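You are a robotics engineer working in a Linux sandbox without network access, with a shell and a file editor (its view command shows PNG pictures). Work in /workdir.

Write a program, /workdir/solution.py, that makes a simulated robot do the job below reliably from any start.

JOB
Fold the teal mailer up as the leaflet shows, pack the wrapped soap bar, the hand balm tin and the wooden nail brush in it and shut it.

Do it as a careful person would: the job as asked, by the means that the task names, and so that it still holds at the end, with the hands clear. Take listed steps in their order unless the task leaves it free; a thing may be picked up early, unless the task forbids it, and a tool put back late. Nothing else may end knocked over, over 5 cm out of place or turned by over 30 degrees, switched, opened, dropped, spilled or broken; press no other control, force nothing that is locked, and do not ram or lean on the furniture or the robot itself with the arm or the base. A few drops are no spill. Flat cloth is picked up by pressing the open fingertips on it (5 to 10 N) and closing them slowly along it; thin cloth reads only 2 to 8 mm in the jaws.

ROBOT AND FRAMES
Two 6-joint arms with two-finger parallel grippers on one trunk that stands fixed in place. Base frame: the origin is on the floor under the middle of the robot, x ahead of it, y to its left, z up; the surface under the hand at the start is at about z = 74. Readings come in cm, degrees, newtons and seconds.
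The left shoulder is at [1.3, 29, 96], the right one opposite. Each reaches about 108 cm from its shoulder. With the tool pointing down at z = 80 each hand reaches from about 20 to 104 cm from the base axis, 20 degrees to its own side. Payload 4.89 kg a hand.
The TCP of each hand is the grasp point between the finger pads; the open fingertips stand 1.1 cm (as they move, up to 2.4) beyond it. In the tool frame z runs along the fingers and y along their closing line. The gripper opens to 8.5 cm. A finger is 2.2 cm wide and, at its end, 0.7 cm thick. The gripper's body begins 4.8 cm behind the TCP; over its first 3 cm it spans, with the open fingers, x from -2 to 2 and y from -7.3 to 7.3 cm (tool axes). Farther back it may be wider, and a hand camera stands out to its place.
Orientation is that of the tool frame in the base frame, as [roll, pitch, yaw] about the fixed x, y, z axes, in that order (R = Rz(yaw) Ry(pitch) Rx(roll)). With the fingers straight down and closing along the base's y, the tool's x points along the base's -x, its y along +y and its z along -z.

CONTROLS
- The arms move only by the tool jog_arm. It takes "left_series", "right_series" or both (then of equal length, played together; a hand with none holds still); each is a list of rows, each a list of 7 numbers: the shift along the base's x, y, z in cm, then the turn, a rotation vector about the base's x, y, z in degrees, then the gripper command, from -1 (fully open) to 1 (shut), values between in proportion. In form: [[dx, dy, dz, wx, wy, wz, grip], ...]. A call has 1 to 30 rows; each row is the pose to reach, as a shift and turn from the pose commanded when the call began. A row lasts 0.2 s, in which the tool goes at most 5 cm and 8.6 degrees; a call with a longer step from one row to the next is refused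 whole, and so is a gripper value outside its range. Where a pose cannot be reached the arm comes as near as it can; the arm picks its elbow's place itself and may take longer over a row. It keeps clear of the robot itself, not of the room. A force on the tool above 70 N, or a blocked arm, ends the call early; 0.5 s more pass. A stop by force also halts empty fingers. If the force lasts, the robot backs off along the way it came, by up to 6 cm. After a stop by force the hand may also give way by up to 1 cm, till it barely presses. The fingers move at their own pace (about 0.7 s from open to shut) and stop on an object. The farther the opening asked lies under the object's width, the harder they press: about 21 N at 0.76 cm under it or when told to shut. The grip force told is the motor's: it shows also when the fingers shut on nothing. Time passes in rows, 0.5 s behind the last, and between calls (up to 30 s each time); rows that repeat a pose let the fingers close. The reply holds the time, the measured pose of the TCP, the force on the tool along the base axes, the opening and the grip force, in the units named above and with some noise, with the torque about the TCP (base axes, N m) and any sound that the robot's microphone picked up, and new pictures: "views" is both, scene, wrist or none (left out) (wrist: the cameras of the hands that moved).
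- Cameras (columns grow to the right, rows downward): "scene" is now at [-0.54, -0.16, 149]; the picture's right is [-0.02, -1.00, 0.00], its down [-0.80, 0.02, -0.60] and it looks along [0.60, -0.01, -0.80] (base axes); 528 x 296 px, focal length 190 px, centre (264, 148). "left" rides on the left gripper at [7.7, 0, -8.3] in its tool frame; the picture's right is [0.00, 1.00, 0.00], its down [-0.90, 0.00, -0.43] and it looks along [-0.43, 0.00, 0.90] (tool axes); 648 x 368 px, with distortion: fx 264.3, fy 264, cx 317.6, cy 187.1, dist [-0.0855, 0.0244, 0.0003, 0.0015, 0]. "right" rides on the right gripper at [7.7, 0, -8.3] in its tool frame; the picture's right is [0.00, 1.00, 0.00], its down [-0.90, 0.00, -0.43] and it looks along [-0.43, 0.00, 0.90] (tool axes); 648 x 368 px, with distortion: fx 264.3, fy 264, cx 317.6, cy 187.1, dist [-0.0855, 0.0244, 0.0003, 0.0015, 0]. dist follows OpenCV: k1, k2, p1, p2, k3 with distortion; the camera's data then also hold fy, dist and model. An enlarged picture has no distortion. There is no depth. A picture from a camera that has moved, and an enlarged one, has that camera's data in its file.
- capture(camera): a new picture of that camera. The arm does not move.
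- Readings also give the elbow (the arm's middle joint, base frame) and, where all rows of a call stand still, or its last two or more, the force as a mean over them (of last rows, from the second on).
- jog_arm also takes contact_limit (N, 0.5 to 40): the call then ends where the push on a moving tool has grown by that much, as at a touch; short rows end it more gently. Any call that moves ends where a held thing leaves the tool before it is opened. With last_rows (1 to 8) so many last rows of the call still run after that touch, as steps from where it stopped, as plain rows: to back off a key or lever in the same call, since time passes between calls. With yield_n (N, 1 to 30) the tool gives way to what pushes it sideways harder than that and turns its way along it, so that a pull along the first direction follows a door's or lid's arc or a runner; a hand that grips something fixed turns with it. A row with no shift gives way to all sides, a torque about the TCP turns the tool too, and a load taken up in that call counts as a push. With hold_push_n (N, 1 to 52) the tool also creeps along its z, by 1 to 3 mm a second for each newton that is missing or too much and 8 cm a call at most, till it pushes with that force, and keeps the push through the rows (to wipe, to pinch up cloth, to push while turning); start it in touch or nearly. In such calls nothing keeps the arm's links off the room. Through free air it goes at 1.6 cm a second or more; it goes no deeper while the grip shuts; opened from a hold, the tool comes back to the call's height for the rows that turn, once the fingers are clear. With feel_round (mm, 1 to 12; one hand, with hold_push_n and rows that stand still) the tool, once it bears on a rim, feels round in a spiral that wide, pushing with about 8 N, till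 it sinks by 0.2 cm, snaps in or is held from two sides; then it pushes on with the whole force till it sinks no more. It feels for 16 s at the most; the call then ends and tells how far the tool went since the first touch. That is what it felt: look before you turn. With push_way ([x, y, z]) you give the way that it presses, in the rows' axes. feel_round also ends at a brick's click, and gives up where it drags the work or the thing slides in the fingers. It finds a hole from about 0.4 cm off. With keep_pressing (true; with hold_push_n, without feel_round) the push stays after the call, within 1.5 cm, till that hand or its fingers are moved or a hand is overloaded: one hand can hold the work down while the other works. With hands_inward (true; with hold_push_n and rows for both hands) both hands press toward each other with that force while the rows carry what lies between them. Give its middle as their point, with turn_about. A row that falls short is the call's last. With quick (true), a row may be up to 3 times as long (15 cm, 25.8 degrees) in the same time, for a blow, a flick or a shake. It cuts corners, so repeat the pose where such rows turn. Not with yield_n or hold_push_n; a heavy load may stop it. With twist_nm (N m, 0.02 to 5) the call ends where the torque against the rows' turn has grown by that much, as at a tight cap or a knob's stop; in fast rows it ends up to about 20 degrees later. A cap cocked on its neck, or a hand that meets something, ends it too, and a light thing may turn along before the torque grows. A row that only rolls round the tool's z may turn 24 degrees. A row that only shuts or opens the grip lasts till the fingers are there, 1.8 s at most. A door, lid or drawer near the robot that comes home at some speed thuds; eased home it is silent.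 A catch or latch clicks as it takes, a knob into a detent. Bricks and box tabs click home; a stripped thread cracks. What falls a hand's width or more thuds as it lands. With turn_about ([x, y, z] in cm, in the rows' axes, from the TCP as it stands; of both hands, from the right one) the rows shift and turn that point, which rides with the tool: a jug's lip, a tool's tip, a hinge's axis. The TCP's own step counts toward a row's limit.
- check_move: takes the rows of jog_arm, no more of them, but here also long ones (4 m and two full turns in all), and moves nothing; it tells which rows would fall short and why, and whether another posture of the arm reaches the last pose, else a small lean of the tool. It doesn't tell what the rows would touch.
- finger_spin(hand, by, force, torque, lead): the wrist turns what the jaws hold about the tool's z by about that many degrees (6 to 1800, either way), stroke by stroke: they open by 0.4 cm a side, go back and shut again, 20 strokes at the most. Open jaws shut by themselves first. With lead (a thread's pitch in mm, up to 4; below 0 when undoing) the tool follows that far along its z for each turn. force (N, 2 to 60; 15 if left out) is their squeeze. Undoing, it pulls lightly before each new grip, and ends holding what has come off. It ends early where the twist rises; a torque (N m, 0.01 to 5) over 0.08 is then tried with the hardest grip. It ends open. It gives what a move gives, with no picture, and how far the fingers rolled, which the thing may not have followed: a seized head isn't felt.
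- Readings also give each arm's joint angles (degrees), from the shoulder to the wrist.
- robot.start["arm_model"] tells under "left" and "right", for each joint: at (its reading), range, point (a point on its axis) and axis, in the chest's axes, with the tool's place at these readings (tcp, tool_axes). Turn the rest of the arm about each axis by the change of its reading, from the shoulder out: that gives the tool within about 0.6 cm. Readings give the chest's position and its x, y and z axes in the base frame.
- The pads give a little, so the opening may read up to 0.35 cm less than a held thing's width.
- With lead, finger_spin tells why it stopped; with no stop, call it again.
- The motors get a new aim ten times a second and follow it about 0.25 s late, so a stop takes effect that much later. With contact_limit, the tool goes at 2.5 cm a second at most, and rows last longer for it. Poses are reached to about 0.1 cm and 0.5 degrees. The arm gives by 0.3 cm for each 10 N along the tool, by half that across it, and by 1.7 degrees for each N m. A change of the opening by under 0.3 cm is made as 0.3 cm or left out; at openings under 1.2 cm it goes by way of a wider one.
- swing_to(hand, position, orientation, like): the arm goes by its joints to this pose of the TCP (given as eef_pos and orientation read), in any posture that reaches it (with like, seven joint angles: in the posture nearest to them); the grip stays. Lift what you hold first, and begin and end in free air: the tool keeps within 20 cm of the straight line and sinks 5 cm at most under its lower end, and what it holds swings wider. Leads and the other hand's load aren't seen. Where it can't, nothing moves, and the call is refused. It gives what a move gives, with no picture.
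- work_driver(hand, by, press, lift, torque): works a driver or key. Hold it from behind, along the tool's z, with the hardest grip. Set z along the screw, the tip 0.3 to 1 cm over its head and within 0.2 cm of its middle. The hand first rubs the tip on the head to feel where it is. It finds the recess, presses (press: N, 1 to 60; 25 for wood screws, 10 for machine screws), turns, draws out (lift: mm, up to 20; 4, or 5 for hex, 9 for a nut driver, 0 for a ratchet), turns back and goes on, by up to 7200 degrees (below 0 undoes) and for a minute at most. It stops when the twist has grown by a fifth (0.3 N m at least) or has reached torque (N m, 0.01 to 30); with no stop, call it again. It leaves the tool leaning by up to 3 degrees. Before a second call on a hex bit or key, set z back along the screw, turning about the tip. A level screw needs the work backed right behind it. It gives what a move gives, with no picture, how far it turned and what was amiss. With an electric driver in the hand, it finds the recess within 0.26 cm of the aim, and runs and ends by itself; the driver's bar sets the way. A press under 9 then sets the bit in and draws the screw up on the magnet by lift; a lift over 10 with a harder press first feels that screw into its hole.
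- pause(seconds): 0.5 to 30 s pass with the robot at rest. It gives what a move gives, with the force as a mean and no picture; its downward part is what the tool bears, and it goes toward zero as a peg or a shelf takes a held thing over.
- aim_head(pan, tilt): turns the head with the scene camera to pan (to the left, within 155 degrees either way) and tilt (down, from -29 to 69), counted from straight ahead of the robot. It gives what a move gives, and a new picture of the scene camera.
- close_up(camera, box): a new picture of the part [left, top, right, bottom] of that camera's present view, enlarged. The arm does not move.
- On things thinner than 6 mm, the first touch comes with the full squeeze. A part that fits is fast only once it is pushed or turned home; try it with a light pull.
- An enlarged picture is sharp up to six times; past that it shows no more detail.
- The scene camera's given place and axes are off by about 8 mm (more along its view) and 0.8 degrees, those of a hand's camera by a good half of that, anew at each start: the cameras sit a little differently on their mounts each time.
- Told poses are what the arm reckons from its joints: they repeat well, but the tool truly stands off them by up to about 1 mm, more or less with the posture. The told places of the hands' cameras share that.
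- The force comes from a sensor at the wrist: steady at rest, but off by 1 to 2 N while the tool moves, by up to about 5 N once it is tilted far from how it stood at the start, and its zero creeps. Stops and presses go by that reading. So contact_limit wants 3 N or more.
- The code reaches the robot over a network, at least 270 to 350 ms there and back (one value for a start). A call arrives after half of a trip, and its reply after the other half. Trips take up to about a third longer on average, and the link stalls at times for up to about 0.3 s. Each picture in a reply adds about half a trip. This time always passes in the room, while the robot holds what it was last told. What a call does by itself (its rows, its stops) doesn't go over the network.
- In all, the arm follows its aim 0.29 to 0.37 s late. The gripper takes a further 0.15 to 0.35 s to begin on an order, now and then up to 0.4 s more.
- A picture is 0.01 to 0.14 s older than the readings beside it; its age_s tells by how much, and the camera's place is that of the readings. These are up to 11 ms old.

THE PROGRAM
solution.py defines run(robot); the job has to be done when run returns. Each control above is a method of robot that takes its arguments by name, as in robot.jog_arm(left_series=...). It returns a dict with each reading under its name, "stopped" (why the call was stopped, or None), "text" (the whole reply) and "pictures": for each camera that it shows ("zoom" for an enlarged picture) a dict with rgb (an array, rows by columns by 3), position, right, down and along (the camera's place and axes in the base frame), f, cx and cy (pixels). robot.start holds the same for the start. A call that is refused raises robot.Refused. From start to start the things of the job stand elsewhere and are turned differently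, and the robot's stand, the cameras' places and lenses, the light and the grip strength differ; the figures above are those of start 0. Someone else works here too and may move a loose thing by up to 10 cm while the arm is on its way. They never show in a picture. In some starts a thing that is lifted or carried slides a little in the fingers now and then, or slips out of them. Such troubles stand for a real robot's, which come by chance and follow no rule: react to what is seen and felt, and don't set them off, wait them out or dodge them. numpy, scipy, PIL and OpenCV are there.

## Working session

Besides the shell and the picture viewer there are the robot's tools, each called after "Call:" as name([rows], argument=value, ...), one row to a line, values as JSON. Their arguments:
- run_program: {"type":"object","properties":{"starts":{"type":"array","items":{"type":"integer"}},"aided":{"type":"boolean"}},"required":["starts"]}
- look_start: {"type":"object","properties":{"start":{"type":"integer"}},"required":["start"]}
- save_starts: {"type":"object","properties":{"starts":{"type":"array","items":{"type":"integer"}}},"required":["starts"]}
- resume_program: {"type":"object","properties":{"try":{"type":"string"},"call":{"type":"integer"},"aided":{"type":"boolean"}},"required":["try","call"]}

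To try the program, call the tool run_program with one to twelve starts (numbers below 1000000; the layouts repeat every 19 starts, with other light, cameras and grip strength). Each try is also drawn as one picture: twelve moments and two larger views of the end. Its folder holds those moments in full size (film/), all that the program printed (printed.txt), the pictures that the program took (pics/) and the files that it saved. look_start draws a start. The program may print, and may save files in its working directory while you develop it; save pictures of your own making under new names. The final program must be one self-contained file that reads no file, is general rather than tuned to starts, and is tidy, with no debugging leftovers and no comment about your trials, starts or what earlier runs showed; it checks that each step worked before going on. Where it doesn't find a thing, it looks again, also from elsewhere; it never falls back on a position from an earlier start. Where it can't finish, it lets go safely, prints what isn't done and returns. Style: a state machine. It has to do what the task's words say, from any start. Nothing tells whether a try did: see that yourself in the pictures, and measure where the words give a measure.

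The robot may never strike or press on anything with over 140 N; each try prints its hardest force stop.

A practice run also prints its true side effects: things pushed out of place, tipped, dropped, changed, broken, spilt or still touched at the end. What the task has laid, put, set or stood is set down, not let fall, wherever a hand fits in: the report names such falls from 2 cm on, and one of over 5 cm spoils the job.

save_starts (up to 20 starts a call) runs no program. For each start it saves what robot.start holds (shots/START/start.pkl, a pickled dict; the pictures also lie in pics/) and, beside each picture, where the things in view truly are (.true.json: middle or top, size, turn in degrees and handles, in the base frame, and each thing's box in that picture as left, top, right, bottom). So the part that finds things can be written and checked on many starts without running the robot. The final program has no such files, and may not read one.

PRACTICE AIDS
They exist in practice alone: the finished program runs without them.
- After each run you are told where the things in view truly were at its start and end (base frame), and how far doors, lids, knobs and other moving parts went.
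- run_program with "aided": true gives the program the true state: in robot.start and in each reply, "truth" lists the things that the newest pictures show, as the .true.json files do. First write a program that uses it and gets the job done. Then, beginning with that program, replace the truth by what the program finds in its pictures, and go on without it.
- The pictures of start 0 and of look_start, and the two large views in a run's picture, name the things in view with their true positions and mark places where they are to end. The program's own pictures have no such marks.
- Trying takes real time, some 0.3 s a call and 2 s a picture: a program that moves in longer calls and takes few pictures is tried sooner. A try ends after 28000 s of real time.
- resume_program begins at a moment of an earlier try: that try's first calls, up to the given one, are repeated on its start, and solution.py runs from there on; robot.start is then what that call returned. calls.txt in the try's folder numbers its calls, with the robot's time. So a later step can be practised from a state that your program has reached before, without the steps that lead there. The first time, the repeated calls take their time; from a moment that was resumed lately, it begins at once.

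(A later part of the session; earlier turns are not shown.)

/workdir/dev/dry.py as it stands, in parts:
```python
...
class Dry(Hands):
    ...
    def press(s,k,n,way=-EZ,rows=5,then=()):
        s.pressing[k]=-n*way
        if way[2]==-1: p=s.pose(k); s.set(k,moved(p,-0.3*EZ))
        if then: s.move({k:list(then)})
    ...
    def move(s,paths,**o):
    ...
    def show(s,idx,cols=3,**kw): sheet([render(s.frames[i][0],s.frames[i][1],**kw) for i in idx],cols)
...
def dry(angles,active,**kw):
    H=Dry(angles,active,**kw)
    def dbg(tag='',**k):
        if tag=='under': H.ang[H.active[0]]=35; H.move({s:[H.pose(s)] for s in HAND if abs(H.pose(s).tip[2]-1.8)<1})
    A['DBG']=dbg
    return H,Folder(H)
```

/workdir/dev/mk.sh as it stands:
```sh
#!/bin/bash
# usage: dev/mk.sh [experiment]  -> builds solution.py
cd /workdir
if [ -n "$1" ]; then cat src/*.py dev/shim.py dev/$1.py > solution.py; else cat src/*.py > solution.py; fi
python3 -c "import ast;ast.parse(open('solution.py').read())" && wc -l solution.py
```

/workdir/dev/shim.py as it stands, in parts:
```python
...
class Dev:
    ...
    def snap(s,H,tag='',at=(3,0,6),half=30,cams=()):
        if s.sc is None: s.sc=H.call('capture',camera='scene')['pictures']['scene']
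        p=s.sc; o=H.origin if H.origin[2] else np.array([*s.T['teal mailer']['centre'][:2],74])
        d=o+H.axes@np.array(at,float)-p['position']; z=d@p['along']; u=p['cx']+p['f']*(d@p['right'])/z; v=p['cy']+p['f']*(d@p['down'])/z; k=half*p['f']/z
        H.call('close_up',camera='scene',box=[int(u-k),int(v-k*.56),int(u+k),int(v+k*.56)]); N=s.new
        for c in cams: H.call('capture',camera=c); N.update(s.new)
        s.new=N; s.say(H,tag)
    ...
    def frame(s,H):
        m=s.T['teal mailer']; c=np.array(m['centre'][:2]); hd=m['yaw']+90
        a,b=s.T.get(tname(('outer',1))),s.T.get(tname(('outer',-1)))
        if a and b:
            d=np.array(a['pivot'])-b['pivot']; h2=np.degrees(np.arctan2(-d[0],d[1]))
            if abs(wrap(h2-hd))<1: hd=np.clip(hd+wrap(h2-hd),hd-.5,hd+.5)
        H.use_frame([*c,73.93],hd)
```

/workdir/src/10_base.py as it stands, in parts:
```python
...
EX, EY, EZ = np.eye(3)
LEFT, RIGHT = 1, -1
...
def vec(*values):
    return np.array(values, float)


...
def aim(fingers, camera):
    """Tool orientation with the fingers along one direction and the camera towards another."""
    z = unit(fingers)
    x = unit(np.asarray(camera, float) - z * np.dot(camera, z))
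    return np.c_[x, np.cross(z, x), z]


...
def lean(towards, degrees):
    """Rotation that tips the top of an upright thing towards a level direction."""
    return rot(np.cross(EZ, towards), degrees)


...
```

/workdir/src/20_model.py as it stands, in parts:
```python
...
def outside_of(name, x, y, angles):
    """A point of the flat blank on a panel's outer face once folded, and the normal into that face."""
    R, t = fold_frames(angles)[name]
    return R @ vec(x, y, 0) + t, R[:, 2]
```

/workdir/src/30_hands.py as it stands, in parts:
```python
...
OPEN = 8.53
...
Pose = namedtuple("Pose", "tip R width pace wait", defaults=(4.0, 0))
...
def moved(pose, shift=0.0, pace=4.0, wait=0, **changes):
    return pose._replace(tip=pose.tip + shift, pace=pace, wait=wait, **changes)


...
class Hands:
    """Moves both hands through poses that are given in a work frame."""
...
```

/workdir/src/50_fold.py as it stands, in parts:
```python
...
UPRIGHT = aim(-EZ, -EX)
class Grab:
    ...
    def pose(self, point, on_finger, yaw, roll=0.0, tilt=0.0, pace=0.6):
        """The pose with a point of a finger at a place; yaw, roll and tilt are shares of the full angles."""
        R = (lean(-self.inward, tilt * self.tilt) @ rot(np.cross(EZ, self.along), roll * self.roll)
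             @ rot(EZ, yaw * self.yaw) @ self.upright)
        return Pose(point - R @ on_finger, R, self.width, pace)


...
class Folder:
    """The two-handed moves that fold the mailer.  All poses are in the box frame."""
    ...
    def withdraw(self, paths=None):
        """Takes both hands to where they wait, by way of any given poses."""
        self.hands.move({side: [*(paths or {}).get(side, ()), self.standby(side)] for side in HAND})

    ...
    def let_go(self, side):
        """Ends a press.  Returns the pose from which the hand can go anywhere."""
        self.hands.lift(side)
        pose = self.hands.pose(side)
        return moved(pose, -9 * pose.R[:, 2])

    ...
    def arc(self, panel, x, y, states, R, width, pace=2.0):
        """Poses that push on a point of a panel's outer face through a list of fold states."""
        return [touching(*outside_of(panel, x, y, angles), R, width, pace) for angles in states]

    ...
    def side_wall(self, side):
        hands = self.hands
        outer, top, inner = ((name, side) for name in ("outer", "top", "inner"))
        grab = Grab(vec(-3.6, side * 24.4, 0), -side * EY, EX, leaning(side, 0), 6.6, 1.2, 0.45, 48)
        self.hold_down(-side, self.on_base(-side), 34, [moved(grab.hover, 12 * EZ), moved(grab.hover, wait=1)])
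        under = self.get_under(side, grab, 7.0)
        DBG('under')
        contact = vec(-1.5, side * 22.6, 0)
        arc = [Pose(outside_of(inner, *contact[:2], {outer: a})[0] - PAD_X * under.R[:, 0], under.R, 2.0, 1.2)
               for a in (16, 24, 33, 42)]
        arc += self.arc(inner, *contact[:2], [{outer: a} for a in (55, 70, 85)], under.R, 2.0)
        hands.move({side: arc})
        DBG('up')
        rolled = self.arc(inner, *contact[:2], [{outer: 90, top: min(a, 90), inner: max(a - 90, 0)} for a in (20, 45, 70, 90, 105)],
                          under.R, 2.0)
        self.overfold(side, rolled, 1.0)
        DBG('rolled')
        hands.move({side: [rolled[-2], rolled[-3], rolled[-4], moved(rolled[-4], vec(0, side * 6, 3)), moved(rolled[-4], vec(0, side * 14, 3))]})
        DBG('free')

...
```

View /workdir/dev/m.png

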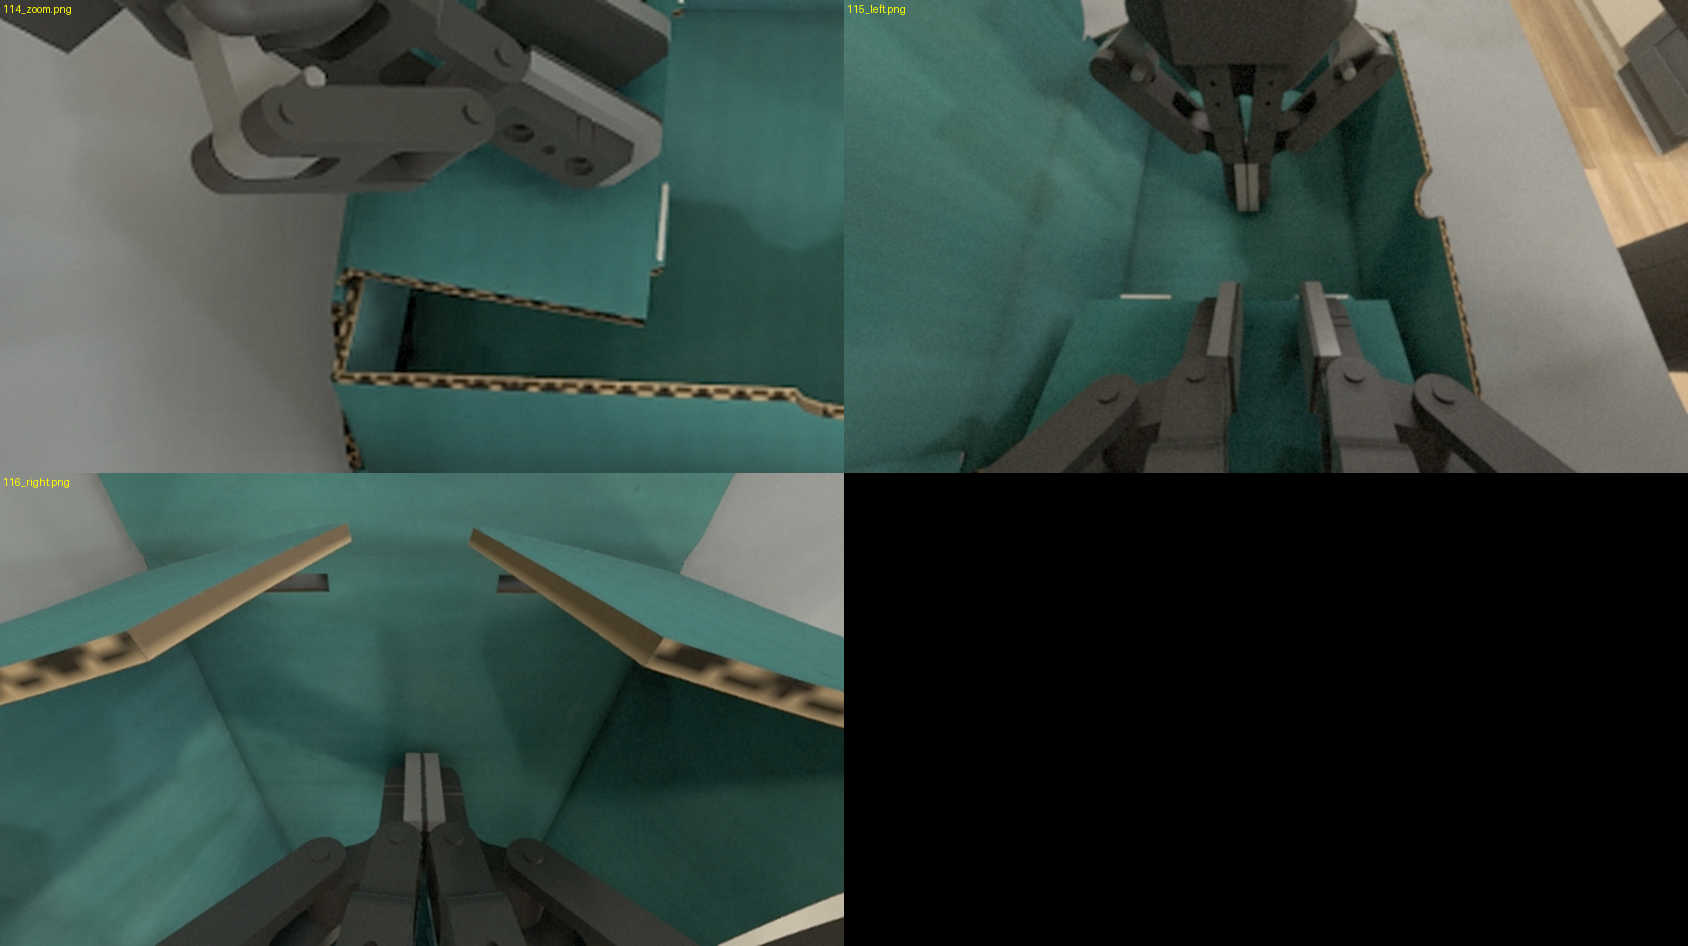

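```bash
cd /workdir
python3 - <<'EOF'
s=open('src/50_fold.py').read()
i=s.index("        rolled = self.arc(inner")
s=s[:i]+'''        hands.move({side: arc[:2:-1] + [moved(arc[3], vec(0, side * 5, 1))]})
        DBG('free')
        self.withdraw({-side: [self.let_go(-side)]})

    def square_walls(self, side, other):
        """Draws the front and back wall upright by pressing on the two ears of one side and closing the fingers."""
        hands = self.hands
        spot = Pose(vec(0, side * 11.3, 6.9), aim(-EZ, side * EY), 7.6)
        hands.move({side: [moved(spot, 8 * EZ), moved(spot, 0.5 * EZ, wait=1)], -side: other})
        DBG('above ears')
        hands.press(side, 6, rows=6)
        DBG('on ears')
        on = hands.pose(side)
        hands.press(side, 6, rows=0, then=[moved(on, vec(0, 0, -0.2 * k), width=7.6 - k, wait=1) for k in (1, 2, 3, 4)])
        DBG('drawn')
        hands.press(side, 20, rows=6)
        DBG('held')

    def roll_side(self, side):
        hands = self.hands
        outer, top, inner = ((name, side) for name in ("outer", "top", "inner"))

        def turned(tilt):
            return lean(-EX, 10) @ lean(side * EY, tilt) @ UPRIGHT

        def pushing(angles, pace=1.5):
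            R = turned(48)
            point, _ = outside_of(inner, -0.5, side * 22.0, angles)
            return Pose(point + R[:, 1] * np.sign(R[1, 1]) * side * (OPEN / 2 + 0.2), R, OPEN, pace)

        def straddle(tilt, width, z, pace=1.0, wait=0):
            R = turned(tilt)
            return Pose(vec(-0.3, side * 11.0, z) - side * R[:, 1] * np.sign(R[1, 1]) * width / 2, R, width, pace, wait)

        start = pushing({outer: 45})
        start = moved(start, vec(0, side * 2.0, 0))
        self.square_walls(-side, [moved(start, vec(0, side * 3, 8)), moved(start, vec(0, side * 2, 0))])
        hands.move({side: [start] + [pushing({outer: a}) for a in (60, 75, 88)]
                    + [pushing({outer: 90, top: a / 2, inner: a / 2}) for a in (25, 50, 75)]})
        DBG('rolled')
        hands.move({side: [straddle(46, 7.0, 2.4), straddle(40, 5.8, 2.5), straddle(30, 4.6, 2.5, wait=1)]})
        DBG('half')
        hands.move({side: [straddle(20, 3.4, 2.4, wait=1), straddle(10, 2.2, 2.2, wait=1)]})
        DBG('nearly')
        pinch = straddle(0, 1.0, 2.0, wait=2)
        hands.move({side: [pinch, moved(pinch, width=0.0, wait=6)]})
        DBG('squeezed')
        hands.move({side: [moved(pinch, width=3.5, wait=3), moved(pinch, -8 * pinch.R[:, 2], width=3.5)]})
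        DBG('released')
        self.withdraw({-side: [self.let_go(-side)]})
'''
open('src/50_fold.py','w').write(s)
EOF
cat > dev/t3.py <<'EOF'
from dry import *
an={'front':86,'back':86,'lid':1,('wing',1):23,('outer',1):47,('front ear',-1):78,('back ear',-1):78,('front ear',1):90,('back ear',1):90}
H,F=dry(an,[('outer',1),('top',1),('inner',1)],limits={('outer',1):90,('top',1):90}); F.roll_side(1)
n=len(H.frames); H.show(np.linspace(35,n-45,12).astype(int),4,eye=(-70,15,15),at=(0,8,6),f=700,size=(400,300))
EOF
cd dev; python3 t3.py | grep -v '^    ' | cut -c1-220; cd ..
cat > dev/x1.py <<'EOF'
def run(robot):
    global DBG
    D=Dev(robot); H=Hands(D); H.width={LEFT:2.0,RIGHT:0.0}; D.snap(H); D.frame(H); F=Folder(H)
    DBG=lambda tag='',**k: D.snap(H,tag,cams=['left'],half=22)
    p=H.pose(LEFT); H.move({LEFT:[moved(p,vec(0,4,-1)),moved(p,vec(0,8,-3)),moved(p,vec(0,13,-2))]}); F.withdraw({RIGHT:[F.let_go(RIGHT)]})
    DBG('start')
    F.roll_side(LEFT); DBG('L wall')
EOF
dev/mk.sh x1
```

```text
m1 f26 RL R.coupler/wingR=0.3 R.coupler/lid=0.5 R.pad/fearR=0.8 R.pad/bearR=0.8 R.coupler/tuck=1.0 | outerL=47(47) topL=0(0) innerL=0(0) j5 90..90 j6 -66..5 j5 44..85 j6 -42..-8 
m2 f30 R R.pad/fearR=0.2 R.pad/bearR=0.2 R.coupler/wingR=0.4 R.coupler/lid=0.6 | outerL=47(47) topL=0(0) innerL=0(0) j5 90..90 j6 -66..-66 
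m3 f50 L R.pad/fearR=-0.0 R.pad/bearR=-0.0 L.xbox/wingL=0.4 R.coupler/wingR=0.7 R.coupler/lid=0.8 | outerL=90(90) topL=70(70) innerL=0(0) pad follower backing j5 41..44 j6 -38..-9 
m4 f55 L R.pad/fearR=-0.0 R.pad/bearR=-0.0 L.pad/fearL=0.3 L.pad/bearL=0.3 R.coupler/wingR=0.7 | outerL=90(90) topL=90(90) innerL=32(32) pad j5 42..60 j6 -8..2 
m5 f59 L R.pad/fearR=-0.0 R.pad/bearR=-0.0 L.pad/fearL=0.3 L.pad/bearL=0.3 L.spring/innerL=0.5 | outerL=90(90) topL=90(90) innerL=73(73) pad j5 66..82 j6 5..12 
m6 f62 L L.backing/innerL=-0.7 L.backing/outerL=-0.5 L.spring/topL=-0.3 L.backing/fearL=-0.2 L.pad/bearL=-0.1 | outerL=90(90) topL=90(90) innerL=114(114) pad follower backing j5 88..93 j6 14..16 
m7 f71 L R.pad/fearR=-0.0 R.pad/bearR=-0.0 R.coupler/wingR=0.7 R.coupler/lid=0.8 L.spring/outerL=0.9 | outerL=50(90) topL=50(90) innerL=64(114) j5 93..93 j6 16..17 
m8 f74 R R.pad/fearR=0.7 R.pad/bearR=0.7 R.coupler/wingR=0.8 R.coupler/lid=0.9 | outerL=50(90) topL=50(90) innerL=64(114) j5 90..90 j6 -66..-66 
m9 f100 LR R.coupler/lid=1.0 R.coupler/wingR=1.0 R.coupler/tuck=1.3 | outerL=50(90) topL=50(90) innerL=64(114) j5 90..93 j6 -5..16 j5 90..90 j6 -66..9 
567 solution.py
```

Call:
resume_program(try="034_start12", call=77, aided=true)

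```text
start 12: the program ran to its end; ended at 266 s after 39 calls; force stops 0; side effects: none; picture: runs/036_start12/film.png
truly, at the start (base frame, cm): teal mailer middle [53.2, 3.0, 74.1], turned -87.0 degrees; wrapped soap bar middle [43.5, 34.6, 75.0], turned -22.0 degrees; teal mailer inside top [53.6, 3.0, 74.3], turned -87.0 degrees; hand balm tin middle [64.5, -27.9, 74.9], turned 95.0 degrees; wooden nail brush middle [45.6, -28.2, 75.0], turned -145.0 degrees; teal mailer left inner wall middle [52.1, 24.2, 74.1], turned to 0.0 degrees (shut 90.0, open 0.0); teal mailer left wall top middle [52.2, 20.7, 74.1], turned to 0.0 degrees (shut 90.0, open 0.0); teal mailer left back ear middle [62.2, 17.0, 74.1], turned to 0.0 degrees (shut 90.0, open 0.0); teal mailer left outer wall middle [52.4, 17.1, 74.1], turned to 0.0 degrees (shut 90.0, open 0.0); teal mailer left lid wing middle [72.3, 16.2, 74.1], turned to 0.0 degrees (shut 90.0, open 0.0); teal mailer left front ear middle [42.7, 16.0, 74.1], turned to -0.0 degrees (shut 90.0, open 0.0); teal mailer right inner wall middle [54.3, -18.2, 74.1], turned to 0.0 degrees (shut 90.0, open 0.0); leaflet middle [87.0, -32.5, 87.3], turned -94.0 degrees; teal mailer right wall top middle [54.1, -14.7, 74.1], turned to 0.0 degrees (shut 90.0, open 0.0); teal mailer back wall middle [63.1, 3.5, 74.1], turned to -0.0 degrees (shut 90.0, open 0.0); teal mailer right outer wall middle [53.9, -11.1, 74.1], turned to 0.0 degrees (shut 90.0, open 0.0)
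truly, at the end (base frame, cm): teal mailer middle [53.5, 3.0, 74.1], turned -88.0 degrees; wrapped soap bar middle [43.5, 34.6, 75.0], turned -22.0 degrees; teal mailer inside top [53.9, 3.0, 74.3], turned -88.0 degrees; hand balm tin middle [64.5, -27.9, 74.9], turned 95.0 degrees; wooden nail brush middle [45.6, -28.2, 75.0], turned -145.0 degrees; teal mailer left inner wall middle [52.9, 23.9, 76.2], turned to 1.2 degrees (shut 90.0, open 0.0); teal mailer right inner wall middle [54.2, -18.3, 74.2], turned to 0.2 degrees (shut 90.0, open 0.0); teal mailer left wall top middle [53.0, 20.5, 75.4], turned to 1.2 degrees (shut 90.0, open 0.0); teal mailer right front ear middle [48.9, -8.5, 78.1], turned to 75.1 degrees (shut 90.0, open 0.0); teal mailer left front ear middle [48.2, 13.9, 78.1], turned to 78.1 degrees (shut 90.0, open 0.0); teal mailer left lid wing middle [63.7, 15.2, 86.7], turned to 22.6 degrees (shut 90.0, open 0.0); teal mailer right wall top middle [54.1, -14.7, 74.2], turned to -0.2 degrees (shut 90.0, open 0.0); teal mailer right lid wing middle [65.4, -8.8, 86.4], turned to -0.6 degrees (shut 90.0, open 0.0); teal mailer left outer wall middle [53.1, 17.0, 74.8], turned to 10.8 degrees (shut 90.0, open 0.0); teal mailer right outer wall middle [54.0, -11.1, 74.2], turned to 0.3 degrees (shut 90.0, open 0.0); teal mailer right back ear middle [58.9, -8.2, 78.1], turned to 74.5 degrees (shut 90.0, open 0.0)
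truly, parts that move: teal mailer left inner wall turns from 90 (shut) to 0 (open) degrees: 0 at the start, 0 to 6.5 on the way, 1.2 at the end; teal mailer left wall top turns from 90 (shut) to 0 (open) degrees: 0 at the start, 0 to 7.2 on the way, 1.2 at the end; teal mailer left back ear turns from 90 (shut) to 0 (open) degrees: 0 at the start, -0.9 to 135.3 on the way, 77.6 at the end; teal mailer left outer wall turns from 90 (shut) to 0 (open) degrees: 0 at the start, 0 to 80.2 on the way, 10.8 at the end; teal mailer left lid wing turns from 90 (shut) to 0 (open) degrees: 0 at the start, 0 to 22.7 on the way, 22.6 at the end; teal mailer left front ear turns from 90 (shut) to 0 (open) degrees: -0 at the start, -0.9 to 136 on the way, 78.1 at the end; teal mailer right inner wall turns from 90 (shut) to 0 (open) degrees: 0 at the start, 0 to 0.2 on the way, 0.2 at the end; teal mailer right wall top turns from 90 (shut) to 0 (open) degrees: 0 at the start, -0.3 to 0 on the way, -0.2 at the end
[2 t=201]  L [51.6 15.4 85. ] F[ 0.  1. -0.] w2.0 R [53.2 -0.1 74.4] F[-7. -5. 34.] w0.0
       front=75 back=72 fearL=86 bearL=86 wingL=23 outerL=80 topL=7 innerL=6 fearR=78 bearR=77 [53.5, 2.9, 74.1] -88.0 0
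[7 t=211] start L [-5.9 27.  19.9] F[ 1.  0. -0.] w0.0 R [ -6. -27.  20.] F[-0.  0. -0.] w0.0
       fearL=78 wingL=23 outerL=40 topL=1 innerL=1 fearR=78 bearR=77 [53.5, 2.9, 74.1] -88.0 0
[10 t=217] above ears L [ 0.1 25.8  4.7] F[-0. -0.  0.] w8.5 R [  0.  -11.2   7.4] F[-1. -0.  0.] w7.6
       front=75 back=72 outerL=40 topL=1 innerL=1 fearR=78 bearR=77 [53.5, 2.9, 74.1] -88.0 0
[13 t=220] on ears L [ 0.1 25.8  4.7] F[ 0. -1.  0.] w8.5 R [  0.  -11.2   6.8] F[-1. -1.  3.] w7.6
       front=75 back=73 outerL=40 topL=1 innerL=1 fearR=78 bearR=77 [53.5, 2.9, 74.1] -88.0 0
[16 t=230] drawn L [ 0.1 25.8  4.7] F[ 0. -1.  0.] w8.5 R [  0.  -11.2   5.8] F[-1. -1.  6.] w3.5
       front=88 back=89 outerL=33 topL=1 innerL=1 fearR=77 bearR=77 [53.5, 2.9, 74.1] -88.0 0
[19 t=234] held L [ 0.1 25.8  4.7] F[ 0. -1.  0.] w8.5 R [  0.2 -11.2   5.4] F[-2. -1. 16.] w3.7
       front=92 back=92 outerL=1 topL=1 innerL=1 fearR=78 bearR=78 [53.5, 2.9, 74.2] -88.0 0
[22 t=240] rolled L [0.2 9.6 5.1] F[ 0. -0. -0.] w8.5 R [  0.1 -11.2   4.2] F[-2. -1. 20.] w3.9
       fearL=83 bearL=82 wingL=23 topL=1 fearR=78 bearR=77 [53.5, 2.9, 74.2] -88.0 0
[25 t=243] half L [-0.4  9.   3.7] F[-0. -0.  0.] w4.6 R [  0.1 -11.2   4.2] F[-1. -2. 20.] w4.0
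       fearL=91 bearL=91 wingL=23 outerL=11 topL=1 innerL=1 fearR=78 bearR=78 [53.5, 2.9, 74.2] -88.0 0
[28 t=246] nearly L [-0.3  9.9  2.4] F[-0. -0.  1.] w2.2 R [  0.1 -11.2   4.2] F[-1. -1. 20.] w4.0
       fearL=91 bearL=91 wingL=23 outerL=11 topL=1 innerL=1 fearR=78 bearR=78 [53.5, 2.9, 74.2] -88.0 0
[31 t=252] squeezed L [-0.3 10.5  2. ] F[-0. -1.  1.] w0.3 R [  0.1 -11.2   4.2] F[-1. -1. 20.] w4.0
       fearL=90 bearL=90 wingL=23 outerL=11 topL=1 innerL=1 fearR=78 bearR=78 [53.5, 2.9, 74.2] -88.0 0
[34 t=256] released L [-1.6 10.5  9.9] F[ 0. -0.  0.] w3.5 R [  0.1 -11.2   4.2] F[-1. -0. 19.] w3.9
       fearL=90 bearL=90 wingL=23 outerL=11 topL=1 fearR=78 bearR=77 [53.5, 2.9, 74.2] -88.0 0
      # 35 STOP stopped in row 4 (right hand): the held thing left the tool; the commanded pose is now the measured one
[39 t=265] L wall L [-6. 27. 20.] F[-0. -0.  0.] w0.0 R [ -5.9 -27.   20. ] F[-0. -0. -0.] w0.0
       fearL=78 wingL=23 outerL=11 topL=1 innerL=1 fearR=75 bearR=74 [53.5, 3.0, 74.1] -88.0 0
```

```bash
cd /workdir && ls && ls runs | tail -5 && ls runs/036_start12 runs/036_start12/pics && cat src/10_base.py src/20_model.py src/30_hands.py
```

```text
dev
pics
runs
shots
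solution.py
src
start0
032_start12
033_start12
034_start12
035_start12
036_start12
runs/036_start12:
calls.txt
film
film.png
pics
printed.txt
solution.py

runs/036_start12/pics:
107_scene.json
107_scene.png
108_zoom.json
108_zoom.png
112_zoom.json
112_zoom.png
113_left.json
113_left.png
116_zoom.json
116_zoom.png
117_left.json
117_left.png
119_zoom.json
119_zoom.png
120_left.json
120_left.png
123_zoom.json
123_zoom.png
124_left.json
124_left.png
126_zoom.json
126_zoom.png
127_left.json
127_left.png
129_zoom.json
129_zoom.png
130_left.json
130_left.png
133_zoom.json
133_zoom.png
134_left.json
134_left.png
136_zoom.json
136_zoom.png
137_left.json
137_left.png
139_zoom.json
139_zoom.png
140_left.json
140_left.png
142_zoom.json
142_zoom.png
144_left.json
144_left.png
148_zoom.json
148_zoom.png
149_left.json
149_left.png
"""Fold a roll-end mailer from its flat blank, pack three things in it and shut it.

Lengths are in cm, angles in degrees, forces in newtons.  The box frame has its
origin on the table under the middle of the base panel, X towards the lid, Y to the left.
"""
from collections import namedtuple

import cv2
import numpy as np
from scipy import ndimage
from scipy.optimize import least_squares
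from scipy.spatial.transform import Rotation

EX, EY, EZ = np.eye(3)
LEFT, RIGHT = 1, -1
HAND = {LEFT: "left", RIGHT: "right"}


class Setback(Exception):
    """A step did not go as planned; the hands withdraw and the scene is looked at again."""


class GiveUp(Exception):
    """The job cannot be finished."""


# ---------------------------------------------------------------- geometry

def vec(*values):
    return np.array(values, float)


def unit(v):
    v = np.asarray(v, float)
    return v / np.linalg.norm(v)


def rot(axis, degrees):
    x, y, z = unit(axis)
    k = np.array([[0, -z, y], [z, 0, -x], [-y, x, 0]])
    a = np.radians(degrees)
    return np.eye(3) + np.sin(a) * k + (1 - np.cos(a)) * k @ k


def aim(fingers, camera):
    """Tool orientation with the fingers along one direction and the camera towards another."""
    z = unit(fingers)
    x = unit(np.asarray(camera, float) - z * np.dot(camera, z))
    return np.c_[x, np.cross(z, x), z]


def bearing(degrees):
    return vec(np.cos(np.radians(degrees)), np.sin(np.radians(degrees)), 0)


def lean(towards, degrees):
    """Rotation that tips the top of an upright thing towards a level direction."""
    return rot(np.cross(EZ, towards), degrees)


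def wrap(degrees, period=360.0):
    return (degrees + period / 2) % period - period / 2


# ---------------------------------------------------------------- the mailer

CARD = 0.31
BASE_X, BASE_Y = 6.65, 10.83
WALL_Y, FRONT_X = 10.5, 13.1
LID_X, LID_Y, TUCK_X, TUCK_END = 13.12, 9.69, 26.1, 31.95
WING_END, EAR_END = 15.2, 16.5
TOP_Y, INNER_Y, INNER_END = 17.33, 18.01, 24.2

Panel = namedtuple("Panel", "parent hinge outward outline")


def _panels():
    def across(half):
        return half + [(x, -y) for x, y in half[::-1]]

    notch = [(-FRONT_X + 1.1 * np.sin(a), 1.1 * np.cos(a)) for a in (0, 0.6, 1.2)]
    corner = [(TUCK_END - 2.2 + 2.2 * np.sin(a), 7.0 + 2.2 * np.cos(a)) for a in np.linspace(0, np.pi / 2, 4)]
    panels = {
        "base": Panel(None, None, None, across([(-BASE_X, BASE_Y), (BASE_X, BASE_Y)])),
        "front": Panel("base", -BASE_X * EX, -EX, across([(-BASE_X, WALL_Y), (-FRONT_X, WALL_Y)] + notch)),
        "back": Panel("base", BASE_X * EX, EX, across([(BASE_X, WALL_Y), (LID_X, WALL_Y)])),
        "lid": Panel("back", LID_X * EX, EX, across([(LID_X, LID_Y), (TUCK_X, LID_Y)])),
        "tuck": Panel("lid", TUCK_X * EX, EX, across([(TUCK_X, 9.2)] + corner)),
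    }
    ear = [(6.9, WALL_Y), (6.95, EAR_END), (11.35, EAR_END), (12.65, 14.15), (12.95, WALL_Y)]
    wing = [(13.4, LID_Y), (13.55, 10.6), (14.2, 11.8), (15.2, 12.9), (16.8, 14.1),
            (18.7, WING_END), (23.5, WING_END), (25.35, LID_Y)]
    sides = {
        "front ear": ("front", WALL_Y, [(-x, y) for x, y in ear]),
        "back ear": ("back", WALL_Y, ear),
        "wing": ("lid", LID_Y, wing),
        "outer": ("base", BASE_Y, [(-6.8, BASE_Y), (-6.8, TOP_Y), (6.8, TOP_Y), (6.8, BASE_Y)]),
        "top": ("outer", TOP_Y, [(-6.8, TOP_Y), (-6.8, INNER_Y), (6.8, INNER_Y), (6.8, TOP_Y)]),
        "inner": ("top", INNER_Y, [(-6.4, INNER_Y), (-6.1, INNER_END), (6.1, INNER_END), (6.4, INNER_Y)]),
    }
    for side in HAND:
        for name, (parent, y, outline) in sides.items():
            panels[name, side] = Panel((parent, side) if parent in sides else parent, side * y * EY,
                                       side * EY, [(x, side * y) for x, y in outline])
    return panels


PANELS = _panels()
HINGES = [name for name in PANELS if name != "base"]


def fold_frames(angles):
    """For each panel, the rotation and shift that take it from the flat blank to its folded place."""
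    frames = {"base": (np.eye(3), np.zeros(3))}
    for name in HINGES:
        panel = PANELS[name]
        R, t = frames[panel.parent]
        if angles.get(name):
            pivot = panel.hinge + EZ * CARD / 2
            turn = rot(np.cross(panel.outward, EZ), angles[name])
            R, t = R @ turn, t + R @ (pivot - turn @ pivot)
        frames[name] = R, t
    return frames


def outside_of(name, x, y, angles):
    """A point of the flat blank on a panel's outer face once folded, and the normal into that face."""
    R, t = fold_frames(angles)[name]
    return R @ vec(x, y, 0) + t, R[:, 2]


# ---------------------------------------------------------------- the hands

OPEN = 8.53
PAD_X, PAD_Y = 1.1, 0.65

# tip: middle between the fingertips; pace: cm a row on the way here; wait: rows to stay
Pose = namedtuple("Pose", "tip R width pace wait", defaults=(4.0, 0))


def reach(width):
    """How far the fingertips stand beyond the TCP at this opening."""
    return np.sqrt(5.75 ** 2 - (3.7 - (OPEN - width) / 2) ** 2) - 3.3


def moved(pose, shift=0.0, pace=4.0, wait=0, **changes):
    return pose._replace(tip=pose.tip + shift, pace=pace, wait=wait, **changes)


def touching(point, into, R, width, pace=4.0, wait=0, finger=None):
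    """The pose in which the fingertips touch a plane at a point, coming along its normal."""
    span = PAD_X * np.sign(np.round(R[:, 0] @ into, 3)) * R[:, 0]
    if finger is None:
        finger = np.sign(np.round(R[:, 1] @ into, 3))
    return Pose(point - span - finger * (width / 2 + 0.4) * R[:, 1], R, width, pace, wait)


class Hands:
    """Moves both hands through poses that are given in a work frame."""

    def __init__(self, robot):
        self.robot = robot
        self.reply = robot.start
        self.origin, self.axes = np.zeros(3), np.eye(3)
        self.goal = {}
        self.width = {side: self.opening(side) for side in HAND}
        for side in HAND:
            self.resync(side)

    def call(self, name, **arguments):
        try:
            reply = getattr(self.robot, name)(**arguments)
        except self.robot.Refused as refusal:
            raise Setback(f"{name} was refused: {refusal}")
        if "left_eef_pos" in reply:
            self.reply = reply
        return reply

    def use_frame(self, origin, heading):
        self.origin, self.axes = np.asarray(origin, float), rot(EZ, heading)

    def _tool(self, side):
        turn = Rotation.from_euler("xyz", self.reply[HAND[side] + "_orientation"], degrees=True)
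        return np.array(self.reply[HAND[side] + "_eef_pos"]), turn.as_matrix()

    def _in_frame(self, tcp, R, width):
        return Pose(self.axes.T @ (tcp + R[:, 2] * reach(width) - self.origin), self.axes.T @ R, width)

    def _in_base(self, pose):
        R = self.axes @ pose.R
        return self.origin + self.axes @ pose.tip - R[:, 2] * reach(pose.width), R

    def resync(self, side):
        self.goal[side] = self._tool(side)

    def opening(self, side):
        return float(np.clip(self.reply[HAND[side] + "_width"], 0, OPEN))

    def pose(self, side):
        """The pose that the hand was last told."""
        return self._in_frame(*self.goal[side], self.width[side])

    def measured(self, side):
        return self._in_frame(*self._tool(side), self.opening(side))

    def force(self, side):
        name = HAND[side]
        return self.axes.T @ np.array(self.reply.get(name + "_mean force", self.reply[name + "_contact_force"]))

    def _steps(self, side, path):
        steps, last = [], self.pose(side)
        for pose in path:
            turn = Rotation.from_matrix(pose.R @ last.R.T).as_rotvec()
            way = max(np.linalg.norm(pose.tip - last.tip) / pose.pace, np.degrees(np.linalg.norm(turn)) / 8.0,
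                      np.linalg.norm(self._in_base(pose)[0] - self._in_base(last)[0]) / 4.5)
            count = max(1, int(np.ceil(way - 1e-6)))
            for share in np.arange(1, count + 1) / count:
                steps.append(Pose(last.tip + share * (pose.tip - last.tip),
                                  Rotation.from_rotvec(share * turn).as_matrix() @ last.R,
                                  last.width + share * (pose.width - last.width)))
            steps += steps[-1:] * pose.wait
            last = pose
        return steps

    def _rows(self, side, steps):
        tcp0, R0 = self.goal[side]
        rows = []
        for pose in steps:
            tcp, R = self._in_base(pose)
            turn = Rotation.from_matrix(R @ R0.T).as_rotvec(degrees=True)
            rows.append([*map(float, tcp - tcp0), *map(float, turn), float(np.clip(1 - 2 * pose.width / OPEN, -1, 1))])
        return rows

    def move(self, paths, **options):
        """Plays a list of poses for each given hand.  Tells whether a touch ended the move."""
        steps = {side: self._steps(side, path) for side, path in paths.items()}
        count = max(map(len, steps.values()))
        steps = {side: path + path[-1:] * (count - len(path)) for side, path in steps.items()}
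        for first in range(0, count, 30):
            part = {side: path[first:first + 30] for side, path in steps.items()}
            series = {HAND[side] + "_series": self._rows(side, path) for side, path in part.items()}
            stopped = self.call("jog_arm", **series, **options)["stopped"]
            short = False
            for side, path in part.items():
                self.goal[side], self.width[side] = self._in_base(path[-1]), path[-1].width
                short |= np.linalg.norm(self._tool(side)[0] - self.goal[side][0]) > 2.2
            if stopped or short:
                for side in part:
                    self.resync(side)
                if stopped and "contact_limit" in options:
                    return True
                raise Setback(f"a move ended early: {stopped or 'out of reach'}")
        return False

    def feel(self, side, way, limit=3.0, pace=0.25):
        """Goes along a way till the hand touches something.  Tells whether it did."""
        return self.move({side: [moved(self.pose(side), way, pace)]}, contact_limit=limit)

    def press(self, side, newtons, way=-EZ, rows=5, then=()):
        """Presses along a way, also through some further poses, and keeps the push after the call."""
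        self.move({side: [moved(self.pose(side), wait=rows), *then]}, hold_push_n=newtons, keep_pressing=True,
                  push_way=[float(v) for v in self.axes @ way])
        self.resync(side)

    def lift(self, side, height=2.5):
        """Ends a press."""
        self.resync(side)
        above = moved(self.pose(side), height * EZ, 1.0, 1)
        try:
            self.move({side: [above]})
        except Setback:
            self.move({side: [above]})
        self.resync(side)
```

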